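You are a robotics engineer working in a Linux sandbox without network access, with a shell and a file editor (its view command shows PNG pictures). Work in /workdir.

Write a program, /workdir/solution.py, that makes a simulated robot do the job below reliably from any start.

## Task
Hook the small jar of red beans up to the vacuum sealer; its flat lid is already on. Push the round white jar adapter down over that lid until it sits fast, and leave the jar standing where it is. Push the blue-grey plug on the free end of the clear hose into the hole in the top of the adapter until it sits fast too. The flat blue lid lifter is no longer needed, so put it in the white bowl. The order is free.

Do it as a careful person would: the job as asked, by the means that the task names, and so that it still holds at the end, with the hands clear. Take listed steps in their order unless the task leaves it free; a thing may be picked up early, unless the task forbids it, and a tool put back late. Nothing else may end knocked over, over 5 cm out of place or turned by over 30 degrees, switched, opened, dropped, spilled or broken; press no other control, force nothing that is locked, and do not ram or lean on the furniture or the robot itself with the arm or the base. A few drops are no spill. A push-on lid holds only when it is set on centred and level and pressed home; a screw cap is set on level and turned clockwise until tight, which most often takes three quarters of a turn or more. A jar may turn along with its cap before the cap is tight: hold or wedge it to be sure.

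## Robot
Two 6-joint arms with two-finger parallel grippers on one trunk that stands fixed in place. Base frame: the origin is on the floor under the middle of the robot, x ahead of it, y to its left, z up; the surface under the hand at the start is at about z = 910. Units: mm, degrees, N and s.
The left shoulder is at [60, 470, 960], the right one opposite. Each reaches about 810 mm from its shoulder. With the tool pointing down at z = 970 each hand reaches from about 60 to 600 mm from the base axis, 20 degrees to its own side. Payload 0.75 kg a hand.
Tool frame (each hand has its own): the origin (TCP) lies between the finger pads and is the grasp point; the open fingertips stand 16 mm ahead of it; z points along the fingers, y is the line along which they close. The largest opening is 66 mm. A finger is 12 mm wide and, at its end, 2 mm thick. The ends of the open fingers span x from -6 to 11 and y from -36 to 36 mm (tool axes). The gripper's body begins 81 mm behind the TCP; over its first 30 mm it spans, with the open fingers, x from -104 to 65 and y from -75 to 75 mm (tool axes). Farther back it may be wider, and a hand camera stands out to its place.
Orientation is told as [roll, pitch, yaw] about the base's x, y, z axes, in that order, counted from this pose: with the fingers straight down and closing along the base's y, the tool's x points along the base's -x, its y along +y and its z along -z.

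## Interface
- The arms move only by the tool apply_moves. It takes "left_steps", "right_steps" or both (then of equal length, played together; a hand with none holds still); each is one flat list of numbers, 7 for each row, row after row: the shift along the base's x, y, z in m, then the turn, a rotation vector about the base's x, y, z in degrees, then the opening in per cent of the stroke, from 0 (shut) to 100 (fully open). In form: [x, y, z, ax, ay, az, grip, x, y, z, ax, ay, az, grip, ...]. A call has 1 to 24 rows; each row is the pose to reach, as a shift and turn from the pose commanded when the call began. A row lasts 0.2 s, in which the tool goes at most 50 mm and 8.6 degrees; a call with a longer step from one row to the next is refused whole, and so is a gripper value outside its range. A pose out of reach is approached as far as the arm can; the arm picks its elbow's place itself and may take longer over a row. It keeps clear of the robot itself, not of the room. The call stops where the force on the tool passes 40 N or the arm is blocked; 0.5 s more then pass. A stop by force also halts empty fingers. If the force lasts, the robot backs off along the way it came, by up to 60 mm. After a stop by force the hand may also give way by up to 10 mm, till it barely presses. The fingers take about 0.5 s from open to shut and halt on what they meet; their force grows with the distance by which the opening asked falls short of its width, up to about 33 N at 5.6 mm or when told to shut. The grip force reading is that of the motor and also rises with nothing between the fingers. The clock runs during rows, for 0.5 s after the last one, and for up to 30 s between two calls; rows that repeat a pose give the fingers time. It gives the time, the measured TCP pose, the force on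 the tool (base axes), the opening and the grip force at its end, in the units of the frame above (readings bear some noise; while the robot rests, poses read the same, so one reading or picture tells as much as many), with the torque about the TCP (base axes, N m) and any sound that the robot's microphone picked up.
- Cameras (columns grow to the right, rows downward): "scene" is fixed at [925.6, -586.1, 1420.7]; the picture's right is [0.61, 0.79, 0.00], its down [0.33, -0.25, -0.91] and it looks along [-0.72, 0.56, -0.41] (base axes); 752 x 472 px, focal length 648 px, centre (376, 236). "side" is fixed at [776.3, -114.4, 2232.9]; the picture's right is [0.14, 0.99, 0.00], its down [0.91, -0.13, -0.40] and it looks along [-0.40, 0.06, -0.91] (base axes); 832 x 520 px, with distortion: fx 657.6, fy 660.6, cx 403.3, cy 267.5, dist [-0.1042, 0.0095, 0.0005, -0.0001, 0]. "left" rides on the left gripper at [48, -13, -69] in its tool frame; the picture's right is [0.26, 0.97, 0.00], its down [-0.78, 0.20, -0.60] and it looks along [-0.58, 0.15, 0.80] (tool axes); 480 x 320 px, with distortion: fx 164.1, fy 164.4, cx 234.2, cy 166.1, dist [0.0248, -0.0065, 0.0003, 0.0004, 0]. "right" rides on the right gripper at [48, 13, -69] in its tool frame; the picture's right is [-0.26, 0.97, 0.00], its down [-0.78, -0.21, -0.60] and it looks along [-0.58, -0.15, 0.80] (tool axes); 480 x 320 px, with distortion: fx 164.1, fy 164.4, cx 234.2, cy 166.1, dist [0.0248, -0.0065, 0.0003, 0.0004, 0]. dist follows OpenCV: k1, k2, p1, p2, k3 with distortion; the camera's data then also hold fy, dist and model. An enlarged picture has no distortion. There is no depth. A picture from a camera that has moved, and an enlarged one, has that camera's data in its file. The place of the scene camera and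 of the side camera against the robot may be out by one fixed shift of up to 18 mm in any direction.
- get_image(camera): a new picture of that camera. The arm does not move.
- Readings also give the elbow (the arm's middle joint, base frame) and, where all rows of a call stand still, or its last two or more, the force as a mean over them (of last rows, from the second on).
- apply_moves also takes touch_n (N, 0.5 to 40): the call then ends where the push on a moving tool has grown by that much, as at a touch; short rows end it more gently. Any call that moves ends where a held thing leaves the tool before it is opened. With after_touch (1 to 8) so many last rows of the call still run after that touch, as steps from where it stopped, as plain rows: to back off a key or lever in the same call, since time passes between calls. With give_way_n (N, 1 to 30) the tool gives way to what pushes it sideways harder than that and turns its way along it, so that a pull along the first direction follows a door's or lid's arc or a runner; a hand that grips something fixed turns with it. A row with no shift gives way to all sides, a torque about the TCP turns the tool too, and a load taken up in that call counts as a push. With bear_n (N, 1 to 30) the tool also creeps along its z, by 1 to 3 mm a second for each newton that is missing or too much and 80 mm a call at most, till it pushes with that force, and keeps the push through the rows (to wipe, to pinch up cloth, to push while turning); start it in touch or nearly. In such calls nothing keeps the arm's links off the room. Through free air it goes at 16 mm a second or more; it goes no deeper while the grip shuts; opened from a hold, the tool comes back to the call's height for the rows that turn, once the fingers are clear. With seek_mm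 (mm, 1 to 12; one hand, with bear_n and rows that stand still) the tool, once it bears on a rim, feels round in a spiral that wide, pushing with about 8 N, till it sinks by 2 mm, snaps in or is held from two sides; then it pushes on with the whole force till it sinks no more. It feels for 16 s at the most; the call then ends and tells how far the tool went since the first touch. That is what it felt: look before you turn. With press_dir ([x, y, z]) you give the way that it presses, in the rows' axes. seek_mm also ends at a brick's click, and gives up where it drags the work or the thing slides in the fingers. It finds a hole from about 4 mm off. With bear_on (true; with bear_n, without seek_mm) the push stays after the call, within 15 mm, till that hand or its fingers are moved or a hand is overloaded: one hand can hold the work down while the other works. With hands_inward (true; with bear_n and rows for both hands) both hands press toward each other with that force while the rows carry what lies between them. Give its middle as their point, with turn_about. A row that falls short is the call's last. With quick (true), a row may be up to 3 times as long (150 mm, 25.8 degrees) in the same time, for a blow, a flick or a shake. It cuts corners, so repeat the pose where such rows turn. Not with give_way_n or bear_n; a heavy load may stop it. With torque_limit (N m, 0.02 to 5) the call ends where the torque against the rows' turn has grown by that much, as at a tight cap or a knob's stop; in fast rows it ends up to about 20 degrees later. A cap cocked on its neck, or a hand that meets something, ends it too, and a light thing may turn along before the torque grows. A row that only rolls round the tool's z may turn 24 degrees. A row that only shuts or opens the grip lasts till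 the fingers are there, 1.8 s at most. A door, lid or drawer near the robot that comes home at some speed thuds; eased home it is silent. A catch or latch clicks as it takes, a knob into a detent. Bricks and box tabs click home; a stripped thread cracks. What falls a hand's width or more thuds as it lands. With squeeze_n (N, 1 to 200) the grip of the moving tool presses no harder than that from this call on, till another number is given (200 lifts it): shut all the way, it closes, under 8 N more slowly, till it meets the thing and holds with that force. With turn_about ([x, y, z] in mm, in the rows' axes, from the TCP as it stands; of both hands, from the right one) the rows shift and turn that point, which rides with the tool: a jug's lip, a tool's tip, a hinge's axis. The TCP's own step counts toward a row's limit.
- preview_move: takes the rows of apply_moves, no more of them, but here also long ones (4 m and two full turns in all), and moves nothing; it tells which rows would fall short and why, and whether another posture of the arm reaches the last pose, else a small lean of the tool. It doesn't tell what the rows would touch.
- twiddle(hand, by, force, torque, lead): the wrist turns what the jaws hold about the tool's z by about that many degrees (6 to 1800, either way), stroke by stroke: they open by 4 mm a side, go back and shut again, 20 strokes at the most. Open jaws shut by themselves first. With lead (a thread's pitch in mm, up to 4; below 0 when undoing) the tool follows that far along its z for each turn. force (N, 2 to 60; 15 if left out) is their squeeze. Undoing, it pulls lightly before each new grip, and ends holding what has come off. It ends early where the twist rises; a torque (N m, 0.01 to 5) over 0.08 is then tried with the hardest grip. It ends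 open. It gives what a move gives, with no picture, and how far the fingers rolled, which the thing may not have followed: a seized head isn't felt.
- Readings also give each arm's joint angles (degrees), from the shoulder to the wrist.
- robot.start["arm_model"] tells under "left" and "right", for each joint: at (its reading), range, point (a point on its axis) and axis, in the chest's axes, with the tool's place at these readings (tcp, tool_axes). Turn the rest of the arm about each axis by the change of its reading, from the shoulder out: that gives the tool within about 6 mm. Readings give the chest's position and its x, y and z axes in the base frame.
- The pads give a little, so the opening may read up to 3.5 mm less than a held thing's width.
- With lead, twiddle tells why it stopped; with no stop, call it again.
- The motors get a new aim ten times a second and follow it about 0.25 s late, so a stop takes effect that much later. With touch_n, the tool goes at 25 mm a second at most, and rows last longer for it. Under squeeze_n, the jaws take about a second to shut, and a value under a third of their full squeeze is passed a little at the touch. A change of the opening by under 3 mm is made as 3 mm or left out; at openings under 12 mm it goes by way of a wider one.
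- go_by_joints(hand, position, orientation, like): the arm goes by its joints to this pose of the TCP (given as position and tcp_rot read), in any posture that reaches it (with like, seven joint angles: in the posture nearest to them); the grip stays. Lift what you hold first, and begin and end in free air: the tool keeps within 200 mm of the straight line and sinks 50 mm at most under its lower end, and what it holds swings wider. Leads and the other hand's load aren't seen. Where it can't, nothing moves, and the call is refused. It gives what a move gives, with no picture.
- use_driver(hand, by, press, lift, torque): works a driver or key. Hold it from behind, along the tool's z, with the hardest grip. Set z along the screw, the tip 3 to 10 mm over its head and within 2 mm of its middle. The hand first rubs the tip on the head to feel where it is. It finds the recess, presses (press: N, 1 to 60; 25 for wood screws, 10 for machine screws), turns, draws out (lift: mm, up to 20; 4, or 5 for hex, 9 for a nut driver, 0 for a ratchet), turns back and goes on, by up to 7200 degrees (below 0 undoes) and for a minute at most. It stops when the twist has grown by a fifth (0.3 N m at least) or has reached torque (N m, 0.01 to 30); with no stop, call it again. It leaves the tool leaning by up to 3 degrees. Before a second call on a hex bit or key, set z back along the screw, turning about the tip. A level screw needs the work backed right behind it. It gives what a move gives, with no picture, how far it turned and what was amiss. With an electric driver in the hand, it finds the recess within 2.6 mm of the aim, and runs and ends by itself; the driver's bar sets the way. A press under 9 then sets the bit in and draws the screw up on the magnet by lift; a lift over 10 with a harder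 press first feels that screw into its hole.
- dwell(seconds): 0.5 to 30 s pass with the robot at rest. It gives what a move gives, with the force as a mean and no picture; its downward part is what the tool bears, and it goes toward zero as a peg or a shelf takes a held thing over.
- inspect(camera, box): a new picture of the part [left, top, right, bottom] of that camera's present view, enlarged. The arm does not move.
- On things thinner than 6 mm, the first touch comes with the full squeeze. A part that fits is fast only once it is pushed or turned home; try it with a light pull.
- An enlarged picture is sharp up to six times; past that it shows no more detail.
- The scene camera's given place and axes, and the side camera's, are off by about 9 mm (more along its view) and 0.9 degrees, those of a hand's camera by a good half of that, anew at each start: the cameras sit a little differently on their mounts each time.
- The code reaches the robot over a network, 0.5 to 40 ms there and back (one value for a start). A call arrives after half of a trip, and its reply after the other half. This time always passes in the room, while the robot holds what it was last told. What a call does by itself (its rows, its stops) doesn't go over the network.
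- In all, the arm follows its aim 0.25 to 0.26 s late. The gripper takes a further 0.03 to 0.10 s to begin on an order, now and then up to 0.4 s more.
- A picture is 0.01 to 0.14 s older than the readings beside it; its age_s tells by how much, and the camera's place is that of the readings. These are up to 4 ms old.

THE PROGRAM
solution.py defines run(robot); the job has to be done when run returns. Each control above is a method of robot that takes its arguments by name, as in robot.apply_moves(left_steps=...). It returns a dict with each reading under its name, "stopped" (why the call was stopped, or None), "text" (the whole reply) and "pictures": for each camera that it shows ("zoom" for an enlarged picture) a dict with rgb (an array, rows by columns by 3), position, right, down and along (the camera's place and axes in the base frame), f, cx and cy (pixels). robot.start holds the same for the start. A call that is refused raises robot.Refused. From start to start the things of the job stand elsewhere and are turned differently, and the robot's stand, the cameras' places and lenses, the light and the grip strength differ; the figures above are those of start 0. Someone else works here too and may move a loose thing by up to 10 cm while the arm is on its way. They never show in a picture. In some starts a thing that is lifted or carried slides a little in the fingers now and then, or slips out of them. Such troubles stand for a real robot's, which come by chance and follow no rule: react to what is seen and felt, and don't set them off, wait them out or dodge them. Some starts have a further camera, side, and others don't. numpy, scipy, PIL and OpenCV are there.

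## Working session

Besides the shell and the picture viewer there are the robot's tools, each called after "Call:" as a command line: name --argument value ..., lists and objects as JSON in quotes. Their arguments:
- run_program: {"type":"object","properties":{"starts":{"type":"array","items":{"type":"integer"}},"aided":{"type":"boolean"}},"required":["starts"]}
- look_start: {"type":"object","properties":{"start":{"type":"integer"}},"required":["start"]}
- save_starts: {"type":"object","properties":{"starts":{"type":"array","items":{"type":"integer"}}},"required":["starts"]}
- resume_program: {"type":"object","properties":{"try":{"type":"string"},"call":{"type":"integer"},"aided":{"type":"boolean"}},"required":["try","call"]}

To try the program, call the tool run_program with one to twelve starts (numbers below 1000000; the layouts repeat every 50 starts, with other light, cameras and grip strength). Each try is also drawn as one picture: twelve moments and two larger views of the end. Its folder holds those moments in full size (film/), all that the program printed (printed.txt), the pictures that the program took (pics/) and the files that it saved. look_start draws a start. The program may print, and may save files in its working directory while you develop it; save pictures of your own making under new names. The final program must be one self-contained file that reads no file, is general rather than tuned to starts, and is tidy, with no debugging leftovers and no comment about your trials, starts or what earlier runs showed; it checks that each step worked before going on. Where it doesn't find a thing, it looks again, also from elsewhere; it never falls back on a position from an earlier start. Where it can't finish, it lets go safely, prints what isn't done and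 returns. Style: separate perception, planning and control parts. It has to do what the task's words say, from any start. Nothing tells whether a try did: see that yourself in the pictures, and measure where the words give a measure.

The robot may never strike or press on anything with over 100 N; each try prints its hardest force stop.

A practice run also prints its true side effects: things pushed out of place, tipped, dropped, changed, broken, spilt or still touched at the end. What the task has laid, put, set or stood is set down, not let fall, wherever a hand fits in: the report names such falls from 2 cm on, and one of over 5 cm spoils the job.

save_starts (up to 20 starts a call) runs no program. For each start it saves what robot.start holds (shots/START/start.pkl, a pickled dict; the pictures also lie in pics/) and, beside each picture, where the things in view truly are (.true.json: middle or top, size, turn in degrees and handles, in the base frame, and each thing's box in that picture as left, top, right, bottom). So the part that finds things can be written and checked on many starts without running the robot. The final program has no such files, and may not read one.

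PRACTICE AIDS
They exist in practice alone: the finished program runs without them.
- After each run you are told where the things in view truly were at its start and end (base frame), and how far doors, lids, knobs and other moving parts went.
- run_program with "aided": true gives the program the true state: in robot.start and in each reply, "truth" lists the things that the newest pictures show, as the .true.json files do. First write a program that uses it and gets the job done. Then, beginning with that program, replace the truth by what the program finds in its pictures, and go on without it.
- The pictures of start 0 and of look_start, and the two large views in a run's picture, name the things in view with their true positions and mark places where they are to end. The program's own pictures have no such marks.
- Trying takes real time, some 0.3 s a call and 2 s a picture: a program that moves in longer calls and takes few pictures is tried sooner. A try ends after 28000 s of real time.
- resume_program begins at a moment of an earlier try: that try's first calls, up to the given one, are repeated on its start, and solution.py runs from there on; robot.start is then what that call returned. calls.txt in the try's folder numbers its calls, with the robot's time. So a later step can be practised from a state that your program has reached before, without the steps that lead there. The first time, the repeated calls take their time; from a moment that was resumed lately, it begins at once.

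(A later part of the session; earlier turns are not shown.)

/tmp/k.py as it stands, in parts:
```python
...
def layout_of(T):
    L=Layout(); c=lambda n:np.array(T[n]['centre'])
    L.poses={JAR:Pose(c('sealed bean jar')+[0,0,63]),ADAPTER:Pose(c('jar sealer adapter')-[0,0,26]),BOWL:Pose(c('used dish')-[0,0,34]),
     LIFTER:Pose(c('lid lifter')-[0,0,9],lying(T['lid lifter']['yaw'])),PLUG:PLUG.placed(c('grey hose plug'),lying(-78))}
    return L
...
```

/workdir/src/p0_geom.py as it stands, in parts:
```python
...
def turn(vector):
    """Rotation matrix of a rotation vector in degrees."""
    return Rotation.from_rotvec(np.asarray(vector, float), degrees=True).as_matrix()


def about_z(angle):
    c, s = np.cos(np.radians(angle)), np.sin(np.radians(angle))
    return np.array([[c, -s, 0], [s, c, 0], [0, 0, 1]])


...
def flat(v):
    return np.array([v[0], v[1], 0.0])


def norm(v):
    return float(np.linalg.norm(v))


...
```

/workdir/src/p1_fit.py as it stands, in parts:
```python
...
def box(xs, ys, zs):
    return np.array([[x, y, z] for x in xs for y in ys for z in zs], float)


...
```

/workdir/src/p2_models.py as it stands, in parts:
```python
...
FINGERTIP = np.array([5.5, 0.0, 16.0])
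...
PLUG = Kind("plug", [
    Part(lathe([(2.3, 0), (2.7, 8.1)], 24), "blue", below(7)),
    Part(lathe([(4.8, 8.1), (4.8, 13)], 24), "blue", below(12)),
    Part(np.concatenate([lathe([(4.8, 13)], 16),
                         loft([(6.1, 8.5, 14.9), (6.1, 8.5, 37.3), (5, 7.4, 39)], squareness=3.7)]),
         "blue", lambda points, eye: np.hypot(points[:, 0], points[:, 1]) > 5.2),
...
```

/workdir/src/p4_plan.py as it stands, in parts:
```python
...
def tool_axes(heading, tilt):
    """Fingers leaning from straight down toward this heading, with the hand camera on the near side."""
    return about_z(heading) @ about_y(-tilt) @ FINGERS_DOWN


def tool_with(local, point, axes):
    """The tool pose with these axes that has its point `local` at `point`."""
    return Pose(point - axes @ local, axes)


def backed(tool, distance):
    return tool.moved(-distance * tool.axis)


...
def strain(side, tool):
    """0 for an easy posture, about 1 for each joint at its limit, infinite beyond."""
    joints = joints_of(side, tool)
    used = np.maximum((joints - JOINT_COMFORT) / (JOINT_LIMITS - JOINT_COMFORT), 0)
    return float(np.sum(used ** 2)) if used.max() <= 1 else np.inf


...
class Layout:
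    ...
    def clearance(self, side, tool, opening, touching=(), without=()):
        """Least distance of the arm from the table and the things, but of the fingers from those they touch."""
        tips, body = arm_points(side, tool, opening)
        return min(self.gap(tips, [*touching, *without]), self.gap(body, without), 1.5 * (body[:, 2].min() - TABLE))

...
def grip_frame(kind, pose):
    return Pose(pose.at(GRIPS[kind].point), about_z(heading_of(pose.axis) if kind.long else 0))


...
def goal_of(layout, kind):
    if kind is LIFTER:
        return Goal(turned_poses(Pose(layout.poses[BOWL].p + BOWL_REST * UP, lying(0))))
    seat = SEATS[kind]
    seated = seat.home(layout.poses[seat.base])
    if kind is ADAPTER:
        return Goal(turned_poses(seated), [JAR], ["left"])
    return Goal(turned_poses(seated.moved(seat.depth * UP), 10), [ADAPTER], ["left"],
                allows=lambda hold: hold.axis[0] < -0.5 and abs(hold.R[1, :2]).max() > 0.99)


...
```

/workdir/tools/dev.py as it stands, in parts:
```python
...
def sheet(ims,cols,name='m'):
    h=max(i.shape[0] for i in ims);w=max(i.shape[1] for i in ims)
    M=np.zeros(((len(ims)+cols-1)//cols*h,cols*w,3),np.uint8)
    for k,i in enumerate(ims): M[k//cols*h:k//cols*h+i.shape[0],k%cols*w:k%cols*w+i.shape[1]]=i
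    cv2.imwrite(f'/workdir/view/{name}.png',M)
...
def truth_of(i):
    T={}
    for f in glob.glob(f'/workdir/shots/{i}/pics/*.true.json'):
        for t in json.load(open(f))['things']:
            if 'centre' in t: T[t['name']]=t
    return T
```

```bash
cd /workdir && sed -n '/carried adapter/,/adapter released/p' runs/017_start0/dbg.txt | cut -c1-150 | head -70; cat /tmp/j.py; cat tools/dev.py
```

```text
 69  111s carried adapter [-34.   3.  76. -21.  76.  41.]
 74  121s        right [  0.5 -11.3  74.9] ax [1.6 0.8] sd [1.1 2.1 1.1] jar 0.82/1.00 adapter 0.74/1.00
 74  121s        scene [ 14.6 -15.4  75.9] ax [-0.2  0.7] sd [4.5 5.8 2.7] jar 0.77/1.00 adapter 0.75/1.00
 74  121s    GAP [ 4.9 -3.1 70.3] ax [0.2 0.2] true [ 3.9 -2.1 68.7] tilt 1 F [6.7, -7.5, 3.0] op 39.8
 75  123s    move 62 [ 0.2  0.5 62.5] 0.3
 77  123s        right [-3.5 -7.  66.4] ax [1.5 0.5] sd [0.7 1.4 0.6] jar 0.77/1.00 adapter 0.75/0.88
 77  123s        scene [  8.6 -10.1  67.2] ax [-0.1  0.4] sd [3.4 4.4 2. ] jar 0.81/1.00 adapter 0.85/0.90
 77  123s    GAP [ 0.4  0.4 62.7] ax [0.2 0.2] true [-0.1  1.9 60.7] tilt 0 F [13.0, -7.8, 8.4] op 39.6
 78  126s    move 22 [-0.7 -0.2 21.9] 0.3
 80  126s        right [-5.2 -6.1 25.7] ax [ 1.7 -0.3] sd [0.7 1.3 0.7] jar 0.83/0.59 adapter 0.79/0.86
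 80  126s        scene [  7.5 -10.9  26.7] ax [-0.1  0.5] sd [3.4 4.3 2.1] jar 0.71/0.62 adapter 0.83/0.91
 80  126s    GAP [-1.4  0.5 21.3] ax [0.2 0.1] true [-2.1  0.9 20.7] tilt 0 F [13.8, -8.3, 6.6] op 39.6
 81  127s    move 6 [-2.3  0.1  6. ] 0.4
 82  128s    move 6 [0.2 0.4 2.2] 0.6
 83  129s    move 6 [ 1.2 -0.1  6.4] 0.4
 84  130s    move 6 [-0.   0.   4.7] 0.6
 86  130s        right [-4.7 -7.6  9.3] ax [ 2.3 -0. ] sd [0.7 1.3 0.8] jar 0.77/0.20 adapter 0.81/0.86
 86  130s        scene [  9.  -11.3  10.1] ax [0.2 0.3] sd [3.4 4.3 2.2] jar 0.79/0.39 adapter 0.82/0.90
 86  130s    GAP [-0.3  0.5  4.2] ax [ 0.6 -0. ] true [-0.3  1.   3.7] tilt 1 F [13.9, -7.8, 5.3] op 39.6
 87  132s    move 1 [-1.4  0.5  0.4] 0.8
 89  132s        right [-5.9 -7.7  5.4] ax [ 2.6 -0.1] sd [0.7 1.3 0.8] jar 0.00/0.00 adapter 0.82/0.87
 89  132s        scene [  7.6 -11.2   6. ] ax [0.5 0.3] sd [3.4 4.3 2.2] jar 0.90/0.21 adapter 0.84/0.90
 89  132s    GAP [-1.6  0.5  0.2] ax [ 0.9 -0. ] true [-1.4  0.  -0.3] tilt 1 F [2.9, -0.7, 8.6] op 39.6
 90  133s    move -5 [-0.3 -1.2 -1.6] 0.6
 92  133s        right [-3.1 -8.9  4.4] ax [ 0.8 -0.2] sd [0.7 1.3 0.8] jar 0.00/0.00 adapter 0.82/0.87
 92  133s        scene [ 10.4 -12.3   5.1] ax [-1.3  0.1] sd [3.4 4.3 2.2] jar 0.69/0.17 adapter 0.83/0.90
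 92  133s    GAP [ 1.2 -0.6 -0.8] ax [-0.8 -0.2] true [ 0.4  0.1 -2.3] tilt 1 F [3.5, -3.7, 12.5] op 39.6
 93  135s    move -12 [ 0.3  0.5 -1.6] 2.2
 95  135s        right [-4.  -7.8  3.6] ax [-0.6  0.7] sd [0.7 1.3 0.8] jar 0.00/0.00 adapter 0.83/0.87
 95  135s        scene [  9.5 -11.3   4.3] ax [-2.6  0.9] sd [3.4 4.3 2.2] jar 0.80/0.19 adapter 0.83/0.90
 95  135s    GAP [ 0.4  0.4 -1.6] ax [-2.2  0.6] true [-1.   0.7 -2.3] tilt 3 F [9.1, -5.3, 13.4] op 39.6
 99  137s        right [-6.2 -6.2 14.8] ax [-0.4  0.2] sd [0.7 1.3 0.8] jar 0.96/0.28 adapter 0.82/0.87
 99  137s        scene [ 7.3 -9.7 15.7] ax [-2.   0.4] sd [3.4 4.3 2.2] jar 0.83/0.42 adapter 0.86/0.91
 99  137s    GAP [-1.9  2.1  9.9] ax [-1.7  0.1] true [-2.2  2.   9.7] tilt 2 F [0.6, 0.3, -9.5] op 39.6
100  139s    move 6 [ 0.1 -0.1  6.3] 0.2
102  139s        right [-3.2 -7.1 10.7] ax [ 0.9 -0.4] sd [0.7 1.3 0.8] jar 1.00/0.16 adapter 0.72/0.86
102  139s        scene [  9.8 -12.   11.7] ax [-0.3  0.4] sd [3.4 4.3 2.2] jar 0.76/0.46 adapter 0.85/0.90
102  139s    GAP [ 0.6 -0.2  6. ] ax [-0.1 -0. ] true [1.  0.  5.7] tilt 0 F [-11.8, 5.6, -8.2] op 39.6
103  140s    move 1 [0.9 0.6 2.1] 0.2
105  140s        right [-3.9 -7.6  7.2] ax [1.7 0. ] sd [0.7 1.3 0.8] jar 0.73/0.15 adapter 0.79/0.87
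105  140s        scene [  9.4 -11.    7.7] ax [-0.3  0.4] sd [3.4 4.3 2.2] jar 0.84/0.22 adapter 0.81/0.91
105  140s    GAP [0.5 0.5 2. ] ax [0. 0.] true [-0.   1.   1.7] tilt 0 F [12.2, -7.2, 5.6] op 39.6
106  142s    move -5 [-0.2  0.7 -5.3] 0.1
108  142s        right [-4.9 -7.3 -0.1] ax [1.8 0.2] sd [0.7 1.3 0.8] jar 0.00/0.00 adapter 0.80/0.86
108  142s        scene [  9.  -10.8   0.7] ax [-0.3  0.3] sd [3.4 4.3 2.2] jar 0.00/0.00 adapter 0.84/0.90
108  142s    GAP [-0.4  1.1 -5.4] ax [0.1 0. ] true [-0.   1.  -6.3] tilt 0 F [13.0, -7.3, 5.7] op 39.6
109  144s    move -12 [ -1.    0.4 -10. ] 0.3
111  144s        right [-5.4 -8.  -4.7] ax [1.6 0.2] sd [0.7 1.3 0.8] jar 0.00/0.00 adapter 0.80/0.87
111  144s        scene [  8.4 -11.5  -4.1] ax [-0.2  0.4] sd [3.4 4.3 2.3] jar 0.00/0.00 adapter 0.84/0.91
111  144s    GAP [ -1.    0.5 -10.2] ax [0.1 0.1] true [ -1.   -0.1 -10.3] tilt 0 F [0.9, 0.9, 6.7] op 39.6
112  145s    move -18 [  0.3  -1.3 -14.6] 0.7
114  145s        right [-4.7 -8.9 -9. ] ax [ 2.  -0.5] sd [0.7 1.3 0.8] jar 0.00/0.00 adapter 0.83/0.87
114  145s        scene [  9.4 -12.6  -8. ] ax [-0.2 -0.2] sd [3.4 4.3 2.3] jar 0.00/0.00 adapter 0.81/0.91
114  145s    GAP [ -0.2  -0.4 -14.4] ax [ 0.2 -0.5] true [ -0.1  -0.8 -14.3] tilt 0 F [3.2, -1.7, 13.3] op 39.6
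117  150s adapter released ja[339 194 971] t0 ad[ 339  195 1042] t0 pl[442 339 916] t90 li[291  25 919] t0 bo[ 373 -207  944] t0
exec(open('/workdir/tools/dev.py').read())
def track(run,side='left'):
    s=start_of(int(run.split('start')[1])%50); L=log(run); cmd=None; out=[]
    meas=tool_of_st(s,side); cmd=meas
    for e in L:
        if e['name']!='apply_moves' or side+'_steps' not in e['kw']: continue
        r=np.array(e['kw'][side+'_steps']).reshape(-1,7)[-1]; c0,m0=cmd,meas
        cmd=cmd.moved(r[:3]*1000,r[3:6]); meas=tool_of_st(e['st'],side)
        J=lambda p:joints_of(side,p)
        q=J(meas); jac=[]
        for k in range(6):
            t=tool_of(side,q+.01*np.eye(6)[k]); jac.append(np.r_[(t.p-meas.p)/1000,np.radians(turn_vector(t.R@meas.R.T))]/np.radians(.01))
        t0=tool_of(side,q); 
        tau=-np.array(jac)@np.r_[e['st'][side+'_ft_force'],e['st'][side+'_wrist_torque']]
        out.append((e['n'],J(cmd)-J(c0),q-J(m0),J(cmd)-q,tau,'bear_n' in e['kw']))
    return out
if __name__=='__main__':
  for run,lo,hi in (('017_start0',69,112),('017_start31',218,270)):
    for n,dc,dm,e,tau,b in track(run):
        if lo<=n<=hi: print(n,'cmd',dc,'meas',dm,'e',e,'tau',tau[:3])
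import glob,pickle,sys,os,json,time
for f in sorted(glob.glob('/workdir/src/p*.py')): exec(compile(open(f).read(),f,'exec'))
def dbg(*a): pass
keep_fit=dbg_pose=dbg_look=dbg
np.set_printoptions(precision=2,suppress=True,linewidth=200)
_L={}
def log(run):
    if run not in _L: _L[run]=pickle.load(open(glob.glob(f'/workdir/runs/{run}*/log.pkl')[0],'rb'))
    return _L[run]
def entry(run,n): return [e for e in log(run) if e['n']==n][0]
def draw(view,items,sc=1.0,text='',crop=None,gain=1):
    im=cv2.resize(view.rgb[...,::-1],None,fx=sc,fy=sc,interpolation=cv2.INTER_CUBIC if sc>=1 else cv2.INTER_AREA)
    if gain!=1: im=(255*(im/255.)**(1/gain)).astype('u1')
    for model,pose,*col in items:
        o=Outline(view,model,pose,spacing=6/sc)
        for p,s in zip(o.pixels,view.shows(o.pixels)):
            q=(p+.5)*sc-.5
            if abs(q).max()<5000: cv2.circle(im,(int(q[0]*16),int(q[1]*16)),12,(col[0] if col else (0,0,255)) if s else (0,200,0),-1,cv2.LINE_AA,4)
    if crop is not None: im=im[int(crop[1]*sc):int(crop[3]*sc),int(crop[0]*sc):int(crop[2]*sc)].copy()
    cv2.putText(im,text,(3,13),0,0.42,(0,0,0),3); cv2.putText(im,text,(3,13),0,0.42,(0,255,255),1)
    return im
def sheet(ims,cols,name='m'):
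    h=max(i.shape[0] for i in ims);w=max(i.shape[1] for i in ims)
    M=np.zeros(((len(ims)+cols-1)//cols*h,cols*w,3),np.uint8)
    for k,i in enumerate(ims): M[k//cols*h:k//cols*h+i.shape[0],k%cols*w:k%cols*w+i.shape[1]]=i
    cv2.imwrite(f'/workdir/view/{name}.png',M)
def tool_of_st(st,h): return Pose(st[h+'_position'],Rotation.from_euler('xyz',st[h+'_tcp_rot'],degrees=True).as_matrix()@np.diag([-1.,1,-1]))
def start_of(i): return pickle.load(open(f'/workdir/shots/{i}/start.pkl','rb'))
def undist(p):
    p=dict(p)
    if 'dist' in p:
        K=np.array([[p['f'],0,p['cx']],[0,p['fy'],p['cy']],[0,0,1]]); K2=K.copy(); K2[1,1]=p['f']
        p['rgb']=cv2.undistort(p['rgb'],K,p['dist'],None,K2)
    return View.of(p)
def truth_of(i):
    T={}
    for f in glob.glob(f'/workdir/shots/{i}/pics/*.true.json'):
        for t in json.load(open(f))['things']:
            if 'centre' in t: T[t['name']]=t
    return T
```

```bash
cd /workdir && grep -v -E '^ *[0-9]+ +[0-9]+s {4,}(move|right|scene|left)' runs/017_start31/dbg.txt | grep -i -E 'plug|TROUBLE|width|miss' | cut -c1-150 | head -60; sed -i 's/allows=lambda hold: hold.axis\[0\] < -0.5 and/allows=lambda hold: abs(hold.axis[0]) > 0.5 and/' src/p4_plan.py; timeout 550 python /tmp/k.py
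```

```text
 12    4s glimpse plug [422.2 334.  916. ] err [-19.8  -5.    0. ] head -80 pitch 1 roll 3 
 25   41s check left plug [440.3 348.8 913.1] err [-1.7  9.8 -2.9] head -80 pitch -4 roll 6 sup 0.96 seen 1.00
 25   41s take plug left final False cost 0.1 [-10.  20.  96. -22.  59.  81.]
 29   50s standoff 110 plug [436.8 347.3 908.9] err [-5.2  8.3 -7.1] head -81 pitch -4 roll -1 sup 0.95 seen 1.00
 31   52s standoff 40 plug [438.1 343.3 910.8] err [-3.9  4.3 -5.2] head -82 pitch -3 roll -3 sup 0.75 seen 1.00
 35   55s standoff 10 plug [438.8 341.9 912.2] err [-3.2  2.9 -3.8] head -82 pitch -3 roll -2 sup 0.69 seen 1.00
 37   58s miss [-1.9 -1.7  1. ]
 38   59s width 16.2
 49   78s check left plug [471.6 353.9 914.1] err [-2.4  8.9 -1.9] head -91 pitch -5 roll 4 sup 0.97 seen 1.00
 49   78s take plug left final False cost 0.1 [ -8.  27.  86. -22.  66.  92.]
 54   88s standoff 110 plug [469.6 353.6 909.3] err [-4.4  8.6 -6.7] head -92 pitch -4 roll -1 sup 0.94 seen 1.00
 56   90s standoff 40 plug [470.9 349.3 911.2] err [-3.1  4.3 -4.8] head -92 pitch -3 roll -2 sup 0.72 seen 1.00
 60   94s standoff 10 plug [471.5 348.1 912. ] err [-2.5  3.1 -4. ] head -93 pitch -3 roll -1 sup 0.62 seen 1.00
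 62   96s miss [-1.7  0.   1.3]
 63   97s width 16.2
 72  115s check left plug [472.6 359.  914.6] err [-2.4  9.  -1.4] head -92 pitch -2 roll 7 sup 0.94 seen 1.00
 72  115s take plug left final False cost 0.1 [ -7.  28.  85. -22.  67.  94.]
 78  126s standoff 110 plug [471.1 358.5 909.3] err [-3.9  8.5 -6.7] head -93 pitch -4 roll -2 sup 0.93 seen 1.00
 81  129s standoff 40 plug [472.3 354.8 911.6] err [-2.7  4.8 -4.4] head -93 pitch -4 roll -1 sup 0.73 seen 1.00
 85  132s standoff 10 plug [472.6 353.1 912.1] err [-2.4  3.1 -3.9] head -93 pitch -3 roll -2 sup 0.67 seen 1.00
 87  135s miss [-0.7  0.3  0.9]
 88  136s width 16.2
 97  154s check left plug [473.5 363.5 914.1] err [-2.5  8.5 -1.9] head -93 pitch -3 roll 7 sup 0.92 seen 1.00
112  174s miss [ 0.9 -0.8  0. ]
113  175s width 41.6
185  260s miss [-1.1  0.1  1.7]
186  261s width 24.1
201  282s take plug left final True cost 2.2 [-10.  28.  83. -11.  68.  87.]
206  292s standoff 110 plug [474.2 364.9 912.9] err [-1.8  9.9 -3.1] head -94 pitch -6 roll 1 sup 0.91 seen 1.00
210  296s standoff 40 plug [474.6 360.9 913.2] err [-1.4  5.9 -2.8] head -94 pitch -4 roll -2 sup 0.77 seen 1.00
213  298s standoff 10 plug [475.1 359.  913.6] err [-0.9  4.  -2.4] head -94 pitch -4 roll -1 sup 0.71 seen 1.00
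214  299s miss [0.2 0.4 0.6]
215  301s width 16.2
218  310s carried plug [-10.  25.  95. -96. 101. 115.]
341  390s TROUBLE the plug did not go into its seat
364  429s glimpse plug [451.6 354.8 916. ] err [-23.4   0.8   0. ] head -99 pitch 1 roll 3 
410  472s TROUBLE the bowl was not found
 0 |  |  r  16/ 10>  14/ 10 c1.0 g63 |  l -75/ 32> -75/ 32 c0.0 g63 |  l 102/  9>-100/ 80 c1.0 g50 2s
 1 |  l 102/ 29> 102/ 29 c0.1 g45 RELAY[ 0 40]-78 |  r 121/ 24> 110/ 24 c3.9 g50 |  l -75/ 32> -75/ 32 c0.0 g63 |  l 102/  0>-100/ 90 c1.3 g38 3s
 2 |  |  l -75/ 32> -75/ 32 c0.0 g46 |  r  69/ 10>  75/ 10 c1.5 g30 |  l -78/  9>-100/ 80 c1.0 g41 2s
 3 |  l 102/ 29> 102/ 29 c0.2 g42 RELAY[ 0 40]-78 |  l -44/ 32> -44/ 32 c0.0 g53 |  r   7/ 10>  15/ 10 c2.6 g18 |  l 102/  0>-100/ 90 c1.5 g35 3s
 4 |  |  r 102/  9>  89/  9 c1.1 g33 |  l -29/ 44> -29/ 44 c0.0 g57 |  l 102/  0>-100/ 90 c1.3 g45 2s
 5 |  |  r  94/  9>  59/  9 c0.9 g58 |  l  14/ 32>  14/ 32 c0.0 g45 |  l 102/  0>-100/ 90 c1.5 g34 2s
 6 |  |  r 119/ 10> 104/ 10 c0.8 g45 |  l -90/ 56> -90/ 56 c0.1 g48 |  l -78/  9>-120/ 80 c0.8 g76 2s
 7 |  |  r  94/  0>  90/  0 c0.7 g59 |  l   0/ 56> -14/ 56 c0.5 g32 |  l 102/  9>-110/100 c2.5 g32 2s
 8 |  |  r  31/ 20>  30/ 19 c2.9 g20 |  l -75/ 44> -75/ 44 c0.0 g57 |  l -78/ 20> -90/ 70 c0.7 g74 2s
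 9 |  l 102/ 29> 102/ 29 c0.3 g44 RELAY[30 40]-78 |  r  78/  0>  75/  0 c0.7 g73 |  l -29/ 32> -29/ 32 c1.1 g25 |  l 102/  0>-110/ 90 c1.3 g44 3s
10 |  |  r   6/  9>   0/  9 c0.7 g50 |  l-105/ 56> -90/ 56 c0.8 g42 |  l -78/  9>-110/ 80 c0.9 g71 2s
11 |  |  r  13/ 20>  14/ 20 c2.3 g26 |  l-105/ 56> -90/ 56 c0.5 g33 |  l -78/  9>-110/ 80 c0.9 g49 3s
12 |  |  r 109/ 20>  89/ 19 c2.5 g37 |  r  44/ 32>  44/ 32 c0.1 g41 RELAY[-147  123]0 l   0/ 56> -14/ 56 c0.4 g34 |  l -78/  9>-120/100 c2.1 g36 2s
13 |  l 102/ 29> 102/ 29 c0.1 g50 RELAY[-30  40]-78 |  r -78/ 29> -90/ 29 c3.8 g49 |  l   0/ 32>   0/ 32 c0.0 g45 |  l -78/  9> -90/ 80 c1.0 g38 4s
14 |  |  r 116/  0> 105/  0 c0.8 g73 |  l -75/ 56> -90/ 56 c0.4 g48 |  l -78/  9>-120/ 80 c0.8 g76 3s
15 |  |  r 142/ 17> 122/ 17 c3.1 g41 |  l-105/ 20>-105/ 20 c0.4 g32 |  l -78/ 29> -90/ 60 c0.6 g50 2s
16 |  |  r  92/ 10>  90/ 10 c0.7 g43 |  r  59/ 20>  59/ 20 c0.0 g45 RELAY[-29 -18]0 l   0/ 56> -14/ 56 c0.9 g30 |  l 102/  9>-100/ 80 c1.2 g50 2s
17 |  l 102/ 29> 102/ 29 c0.3 g42 RELAY[30 40]-78 |  r  72/ 10>  75/ 10 c1.1 g42 |  l   0/ 44>   0/ 44 c0.0 g50 |  l -78/  0>-120/ 90 c1.1 g42 3s
18 |  |  r  12/  0>  14/  0 c0.7 g64 |  l -90/ 44> -90/ 44 c0.0 g56 |  l -78/  0>-130/ 90 c1.1 g43 3s
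19 |  |  l   0/ 32>   0/ 32 c0.0 g44 |  r  11/ 10>  14/ 10 c2.0 g25 |  l 102/  9>-110/100 c2.4 g32 2s
20 |  l -78/ 29> -78/ 29 c0.1 g39 RELAY[ 0 40]-78 |  r  20/  0>  14/  0 c0.7 g47 |  l -14/ 56> -29/ 56 c0.1 g42 |  l -78/  0>-140/ 90 c1.3 g39 3s
21 |  l -78/ 29> -78/ 29 c0.1 g40 RELAY[ 0 40]-78 |  r  40/ 10>  44/ 10 c0.7 g61 |  l  14/ 56>   0/ 56 c0.1 g48 |  l 102/  0>-100/ 90 c1.2 g45 3s
22 |  |  r -19/ 20> -15/ 20 c1.8 g36 |  l -90/ 44> -90/ 44 c0.0 g41 |  l -78/ 20> -90/ 70 c0.6 g72 3s
23 |  |  r  -7/ 10> -15/ 10 c1.8 g24 |  l-105/ 32>-105/ 32 c0.0 g53 |  l -78/ 20> -80/ 70 c0.6 g74 3s
24 |  |  r  17/ 29>  17/ 29 c1.0 g30 RELAY[ 200 -227]18 r  18/ 10>  15/  9 c0.7 g59 |  l -29/ 44> -29/ 44 c0.0 g57 |  l -78/  0>-130/ 90 c1.0 g46 4s
25 |  |  r  31/  0>  29/  0 c1.3 g30 |  l-105/ 44>-105/ 44 c0.0 g51 |  l -78/  9>-120/ 80 c0.8 g76 2s
26 |  |  r  98/ 32>  53/ 32 c2.4 g24 RELAY[  24 -136]-133 r  46/ 20>  89/ 20 c1.6 g43 |  r  29/ 20>  29/ 20 c0.0 g50 RELAY[-152   29]0 l -14/ 56> -14/ 56 c0.1 g47 |  l -78/  9>-110/ 80 c0.8 g42 5s
27 |  |  r  86/  9>  59/  9 c0.9 g41 |  l -14/ 20> -14/ 20 c0.0 g47 |  l -78/ 29> -80/ 60 c0.6 g50 3s
28 |  l 102/ 29> 102/ 29 c0.1 g43 RELAY[ 0 40]-78 |  l -75/ 32> -75/ 32 c0.0 g62 |  r 104/ 20>  90/ 20 c1.9 g54 |  l 102/  0>-100/ 90 c1.4 g35 3s
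29 |  l -78/ 29> -78/ 29 c0.1 g46 RELAY[ 0 40]-78 |  r  33/  0>  30/  0 c0.7 g55 |  l -29/ 32> -29/ 32 c0.0 g53 |  l 102/  0>-100/ 90 c1.2 g49 3s
30 |  |  r 138/ 20> 104/ 20 c1.7 g54 |  l -75/ 44> -90/ 44 c0.1 g57 |  l -78/  0>-110/ 90 c1.1 g41 3s
31 |  |  l  14/ 44>   0/ 44 c0.1 g45 |  r 163/ 29> 135/ 29 c2.8 g49 |  l 102/  0>-100/ 90 c1.3 g40 2s
32 |  |  r  89/ 20>  90/ 20 c1.0 g43 |  l -44/ 44> -15/ 44 c0.1 g55 |  l -78/ 20> -90/ 70 c1.0 g33 3s
33 |  l -89/ 51> -89/ 51 c4.6 g19 RELAY[30 80]-78 |  r  66/ 10>  59/  9 c0.9 g56 |  l -75/ 44> -75/ 44 c0.0 g57 |  l 102/  0>-100/ 90 c1.5 g33 4s
34 |  l 102/ 29> 102/ 29 c0.1 g41 RELAY[ 0 40]-78 |  r  52/ 10>  45/ 10 c0.9 g54 |  l -75/ 32> -75/ 32 c0.0 g63 |  l 102/  0>-100/ 90 c1.3 g36 3s
35 |  |  r  95/ 10>  90/ 10 c0.9 g63 |  l   0/ 56>   0/ 56 c0.5 g32 |  l 102/  0>-100/ 90 c1.3 g52 2s
36 |  l 102/ 29> 102/ 29 c0.1 g50 RELAY[ 0 40]-78 |  r  65/ 20>  59/ 20 c1.9 g52 |  l  29/ 44>  29/ 44 c0.1 g49 |  l 102/  0> -90/ 90 c1.4 g35 3s
37 |  |  r  88/ 29>  89/ 29 c3.5 g32 |  l  29/ 56>   0/ 56 c0.3 g39 |  l 102/  0>-100/ 90 c1.9 g29 2s
38 |  |  r   0/ 20>   0/ 20 c2.0 g30 |  l -75/ 44> -75/ 44 c0.0 g57 |  l -78/ 20> -80/ 70 c0.7 g74 3s
39 |  |  l -75/ 32> -75/ 32 c0.0 g48 |  r -68/ 20> -60/ 20 c2.4 g55 |  l 102/  0>-110/ 90 c1.2 g49 2s
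40 |  |  r  14/  9>  14/ 10 c0.7 g57 |  l -29/ 56> -14/ 56 c0.0 g48 |  l 102/  0>-100/ 90 c1.6 g38 2s
41 |  |  r -11/ 17> -17/ 17 c2.7 g65 |  l -59/ 32> -59/ 32 c0.0 g57 |  l 102/  9>-100/100 c1.9 g40 3s
42 |  |  r  86/ 20>  89/ 20 c1.5 g40 |  l  14/ 56>   0/ 56 c1.2 g24 |  l 102/  0>-100/ 90 c1.2 g50 2s
43 |  NONE |  r  25/ 29>   0/ 29 c2.9 g37 |  l -75/ 20> -75/ 20 c0.0 g67 |  NONE 3s
44 |  l 102/ 29> 102/ 29 c0.2 g47 RELAY[30 40]-78 |  r  91/ 20>  89/ 20 c1.3 g49 |  l -44/ 44> -59/ 44 c0.0 g57 |  l 102/  0>-100/ 90 c1.3 g40 3s
45 |  |  r  -3/ 29>  41/ 29 c0.9 g40 RELAY[ 25 -47]41 r  41/ 10>  45/ 10 c0.9 g40 |  l-105/ 44>-105/ 44 c0.1 g45 |  l -78/ 20> -80/ 70 c0.6 g74 4s
46 |  |  r   4/ 20>   0/ 19 c1.6 g54 |  l   0/ 32>   0/ 32 c0.9 g29 |  l 102/  9>-110/100 c2.2 g36 2s
47 |  |  r 102/  9> 104/  9 c1.1 g32 |  l -44/ 32> -44/ 32 c0.0 g51 |  l 102/  0>-110/ 90 c1.2 g56 2s
48 |  |  r  13/ 10>  14/ 10 c0.7 g55 |  r  29/ 32>  29/ 32 c0.0 g52 RELAY[-81 -37]0 l -14/ 56> -14/ 56 c0.5 g38 |  l -78/  0>-130/ 90 c1.6 g43 2s
49 |  |  r  52/  9>  59/  9 c0.7 g55 |  r  44/ 32>   0/ 32 c0.1 g46 RELAY[-33 -45]0 l -29/ 56> -14/ 56 c0.6 g31 |  l 102/  0>-100/ 90 c1.4 g61 2s
```

```bash
cd /workdir && cat > /tmp/l.py <<'E'
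exec(open('/workdir/tools/dev.py').read())
for i in range(50):
    T=truth_of(i); p=T.get('grey hose plug',{}).get('centre'); j=T['sealed bean jar']['centre']
    if p is not None and norm(flat(np.array(p)-j))<135: print(i,p,j,(np.array(j)-p)[:2],'%.0f'%norm(flat(np.array(p)-j)))
ims=[]
for i in (43,33):
    for c in ('scene','side'):
        f=glob.glob(f'/workdir/shots/{i}/pics/*{c}.png')
        if f: ims.append(cv2.imread(f[0]))
sheet(ims,2)
E
python /tmp/l.py
```

```text
1 [442.0, 339.0, 916.0] [376.0, 244.0, 971.0] [-66. -95.] 116
3 [492.0, 289.0, 916.0] [424.0, 199.0, 971.0] [-68. -90.] 113
7 [442.0, 239.0, 916.0] [375.0, 125.0, 971.0] [ -67. -114.] 132
9 [442.0, 239.0, 916.0] [407.0, 135.0, 971.0] [ -35. -104.] 110
17 [492.0, 289.0, 916.0] [427.0, 203.0, 971.0] [-65. -86.] 108
20 [442.0, 139.0, 916.0] [331.0, 63.0, 971.0] [-111.  -76.] 135
21 [442.0, 289.0, 916.0] [446.0, 169.0, 971.0] [   4. -120.] 120
28 [442.0, 339.0, 916.0] [378.0, 246.0, 971.0] [-64. -93.] 113
29 [492.0, 289.0, 916.0] [428.0, 178.0, 971.0] [ -64. -111.] 128
33 [492.0, 289.0, 916.0] [399.0, 273.0, 971.0] [-93. -16.] 94
34 [442.0, 339.0, 916.0] [364.0, 258.0, 971.0] [-78. -81.] 112
36 [442.0, 339.0, 916.0] [500.0, 241.0, 971.0] [ 58. -98.] 114
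43 [442.0, 339.0, 916.0] [371.0, 316.0, 971.0] [-71. -23.] 75
44 [442.0, 289.0, 916.0] [421.0, 181.0, 971.0] [ -21. -108.] 110
46 [492.0, 289.0, 916.0] [411.0, 184.0, 971.0] [ -81. -105.] 133
```

View /workdir/view/m.png

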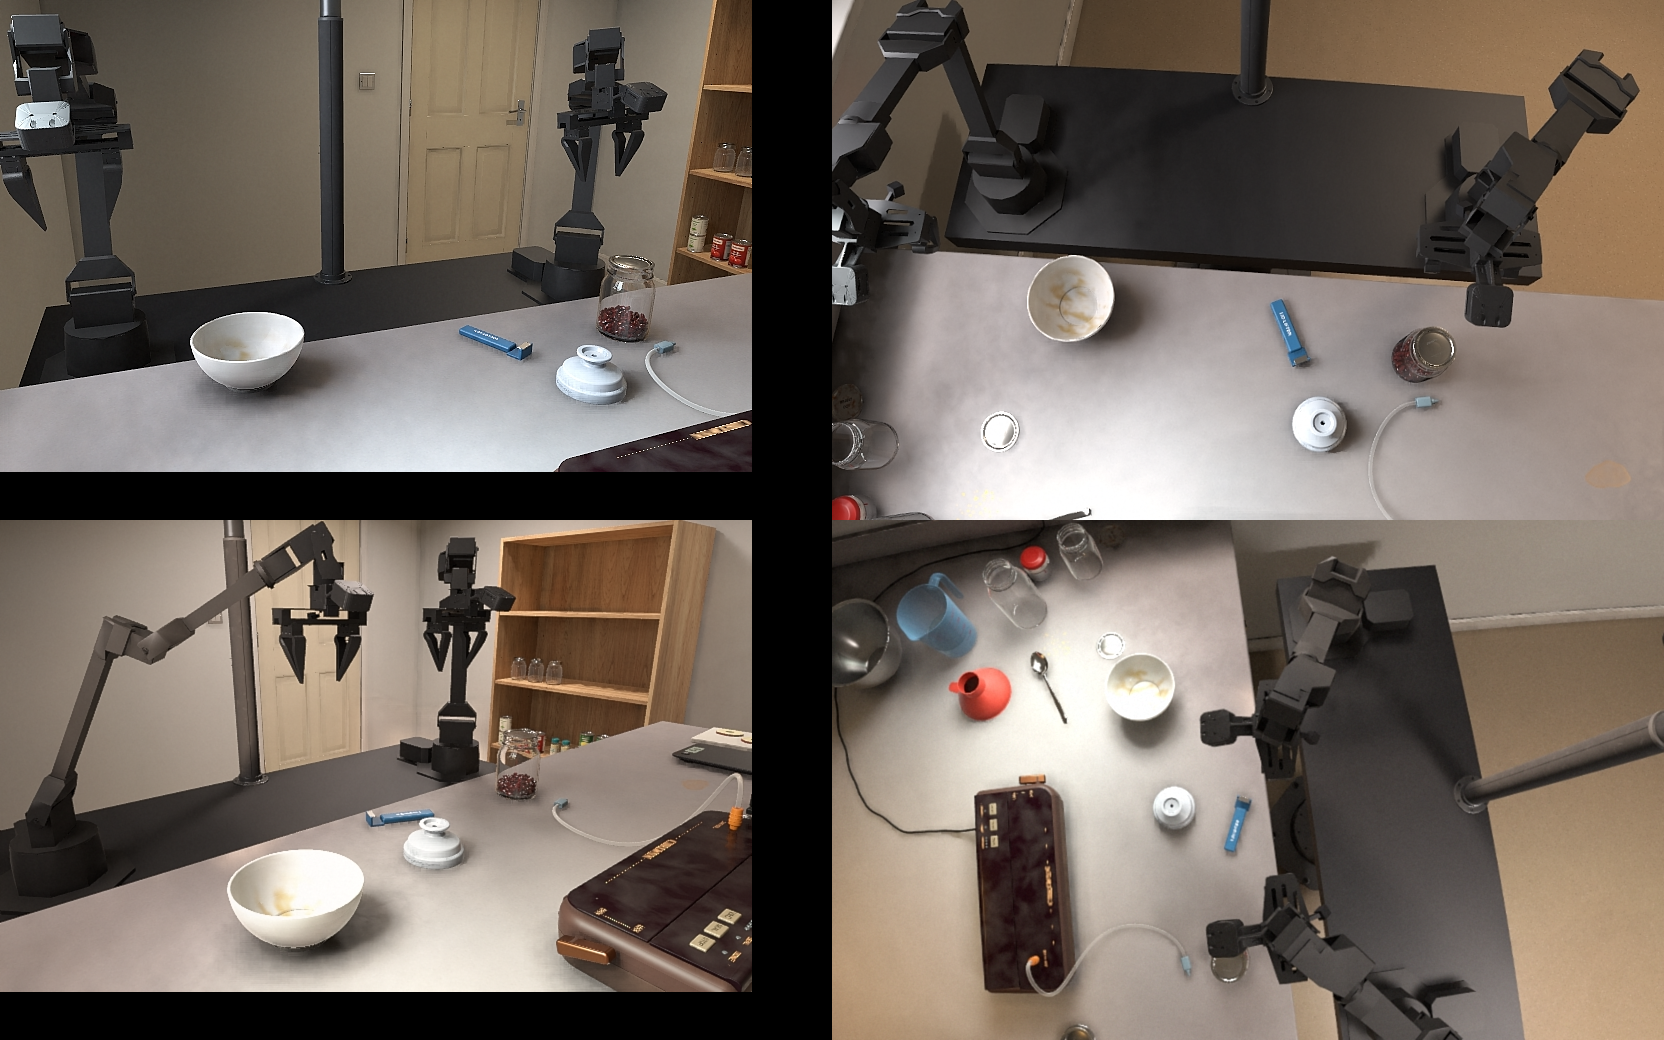

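```bash
cd /workdir && cat > /tmp/l.py <<'E'
exec(open('/tmp/k.py').read().split("if __name__")[0])
for i in (43,33):
    L=layout_of(truth_of(i)); frame=grip_frame(PLUG,L.poses[PLUG]); res=[]
    for yaw,heading,lean,roll,offset in itertools.product((0,-15,15,-25,25),(0,180),range(-50,61,5),(0,-14,14,-20,20),(0,-7)):
        opening=31
        axes=about_z(yaw)@turn([roll,0,0])@tool_axes(heading,lean)
        lowest = (box([-5, 5], [-opening / 2, opening / 2], [0]) @ axes.T)[:, 2].min()
        g=frame*tool_with(FINGERTIP, np.array([offset, 0, max(-lowest - 5.5, -4.5)]), axes)
        tools=[backed(g,d) for d in (0,40,100)]
        s=max(strain('left',t) for t in tools)
        if s<9: res.append((min(L.clearance('left',t,opening,[PLUG]) for t in tools),s,yaw,heading,lean,roll,offset))
    res.sort(reverse=True)
    for y in (0,15,25):
      for r in (14,20): print(i,y,r,[np.round(x,1).tolist() for x in res if abs(x[2])<=y and abs(x[5])<=r][:2])
E
python /tmp/l.py
```

```text
43 0 14 [[15.4, 0.1, 0.0, 0.0, 50.0, -14.0, -7.0], [13.6, 0.1, 0.0, 0.0, 45.0, -14.0, -7.0]]
43 0 20 [[16.6, 0.1, 0.0, 180.0, -35.0, -20.0, -7.0], [16.4, 0.0, 0.0, 0.0, 40.0, -20.0, -7.0]]
43 15 14 [[17.2, 0.2, -15.0, 0.0, 50.0, -14.0, -7.0], [17.1, 0.1, -15.0, 0.0, 45.0, -14.0, -7.0]]
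43 15 20 [[17.9, 0.1, -15.0, 0.0, 45.0, -20.0, -7.0], [17.7, 0.1, -15.0, 0.0, 40.0, -20.0, -7.0]]
43 25 14 [[18.0, 0.2, -25.0, 0.0, 50.0, -14.0, -7.0], [17.8, 0.2, -25.0, 0.0, 45.0, -14.0, -7.0]]
43 25 20 [[18.5, 0.2, -25.0, 0.0, 45.0, -20.0, -7.0], [18.3, 0.2, -25.0, 0.0, 40.0, -20.0, -7.0]]
33 0 14 [[18.5, 0.1, 0.0, 0.0, 50.0, -14.0, -7.0], [15.4, 0.1, 0.0, 0.0, 45.0, -14.0, -7.0]]
33 0 20 [[25.4, 0.0, 0.0, 0.0, 45.0, -20.0, -7.0], [24.1, 0.0, 0.0, 0.0, 40.0, -20.0, -7.0]]
33 15 14 [[32.7, 0.1, -15.0, 0.0, 45.0, -14.0, -7.0], [28.4, 0.1, -15.0, 0.0, 45.0, -14.0, 0.0]]
33 15 20 [[37.1, 0.0, -15.0, 0.0, 40.0, -20.0, -7.0], [34.0, 0.1, -15.0, 0.0, 35.0, -20.0, -7.0]]
33 25 14 [[37.0, 0.1, -25.0, 0.0, 40.0, -14.0, -7.0], [35.2, 0.1, -25.0, 0.0, 40.0, -14.0, 0.0]]
33 25 20 [[38.4, 1.7, -25.0, 0.0, 40.0, -20.0, 0.0], [37.8, 1.6, -25.0, 0.0, 40.0, -20.0, -7.0]]
```

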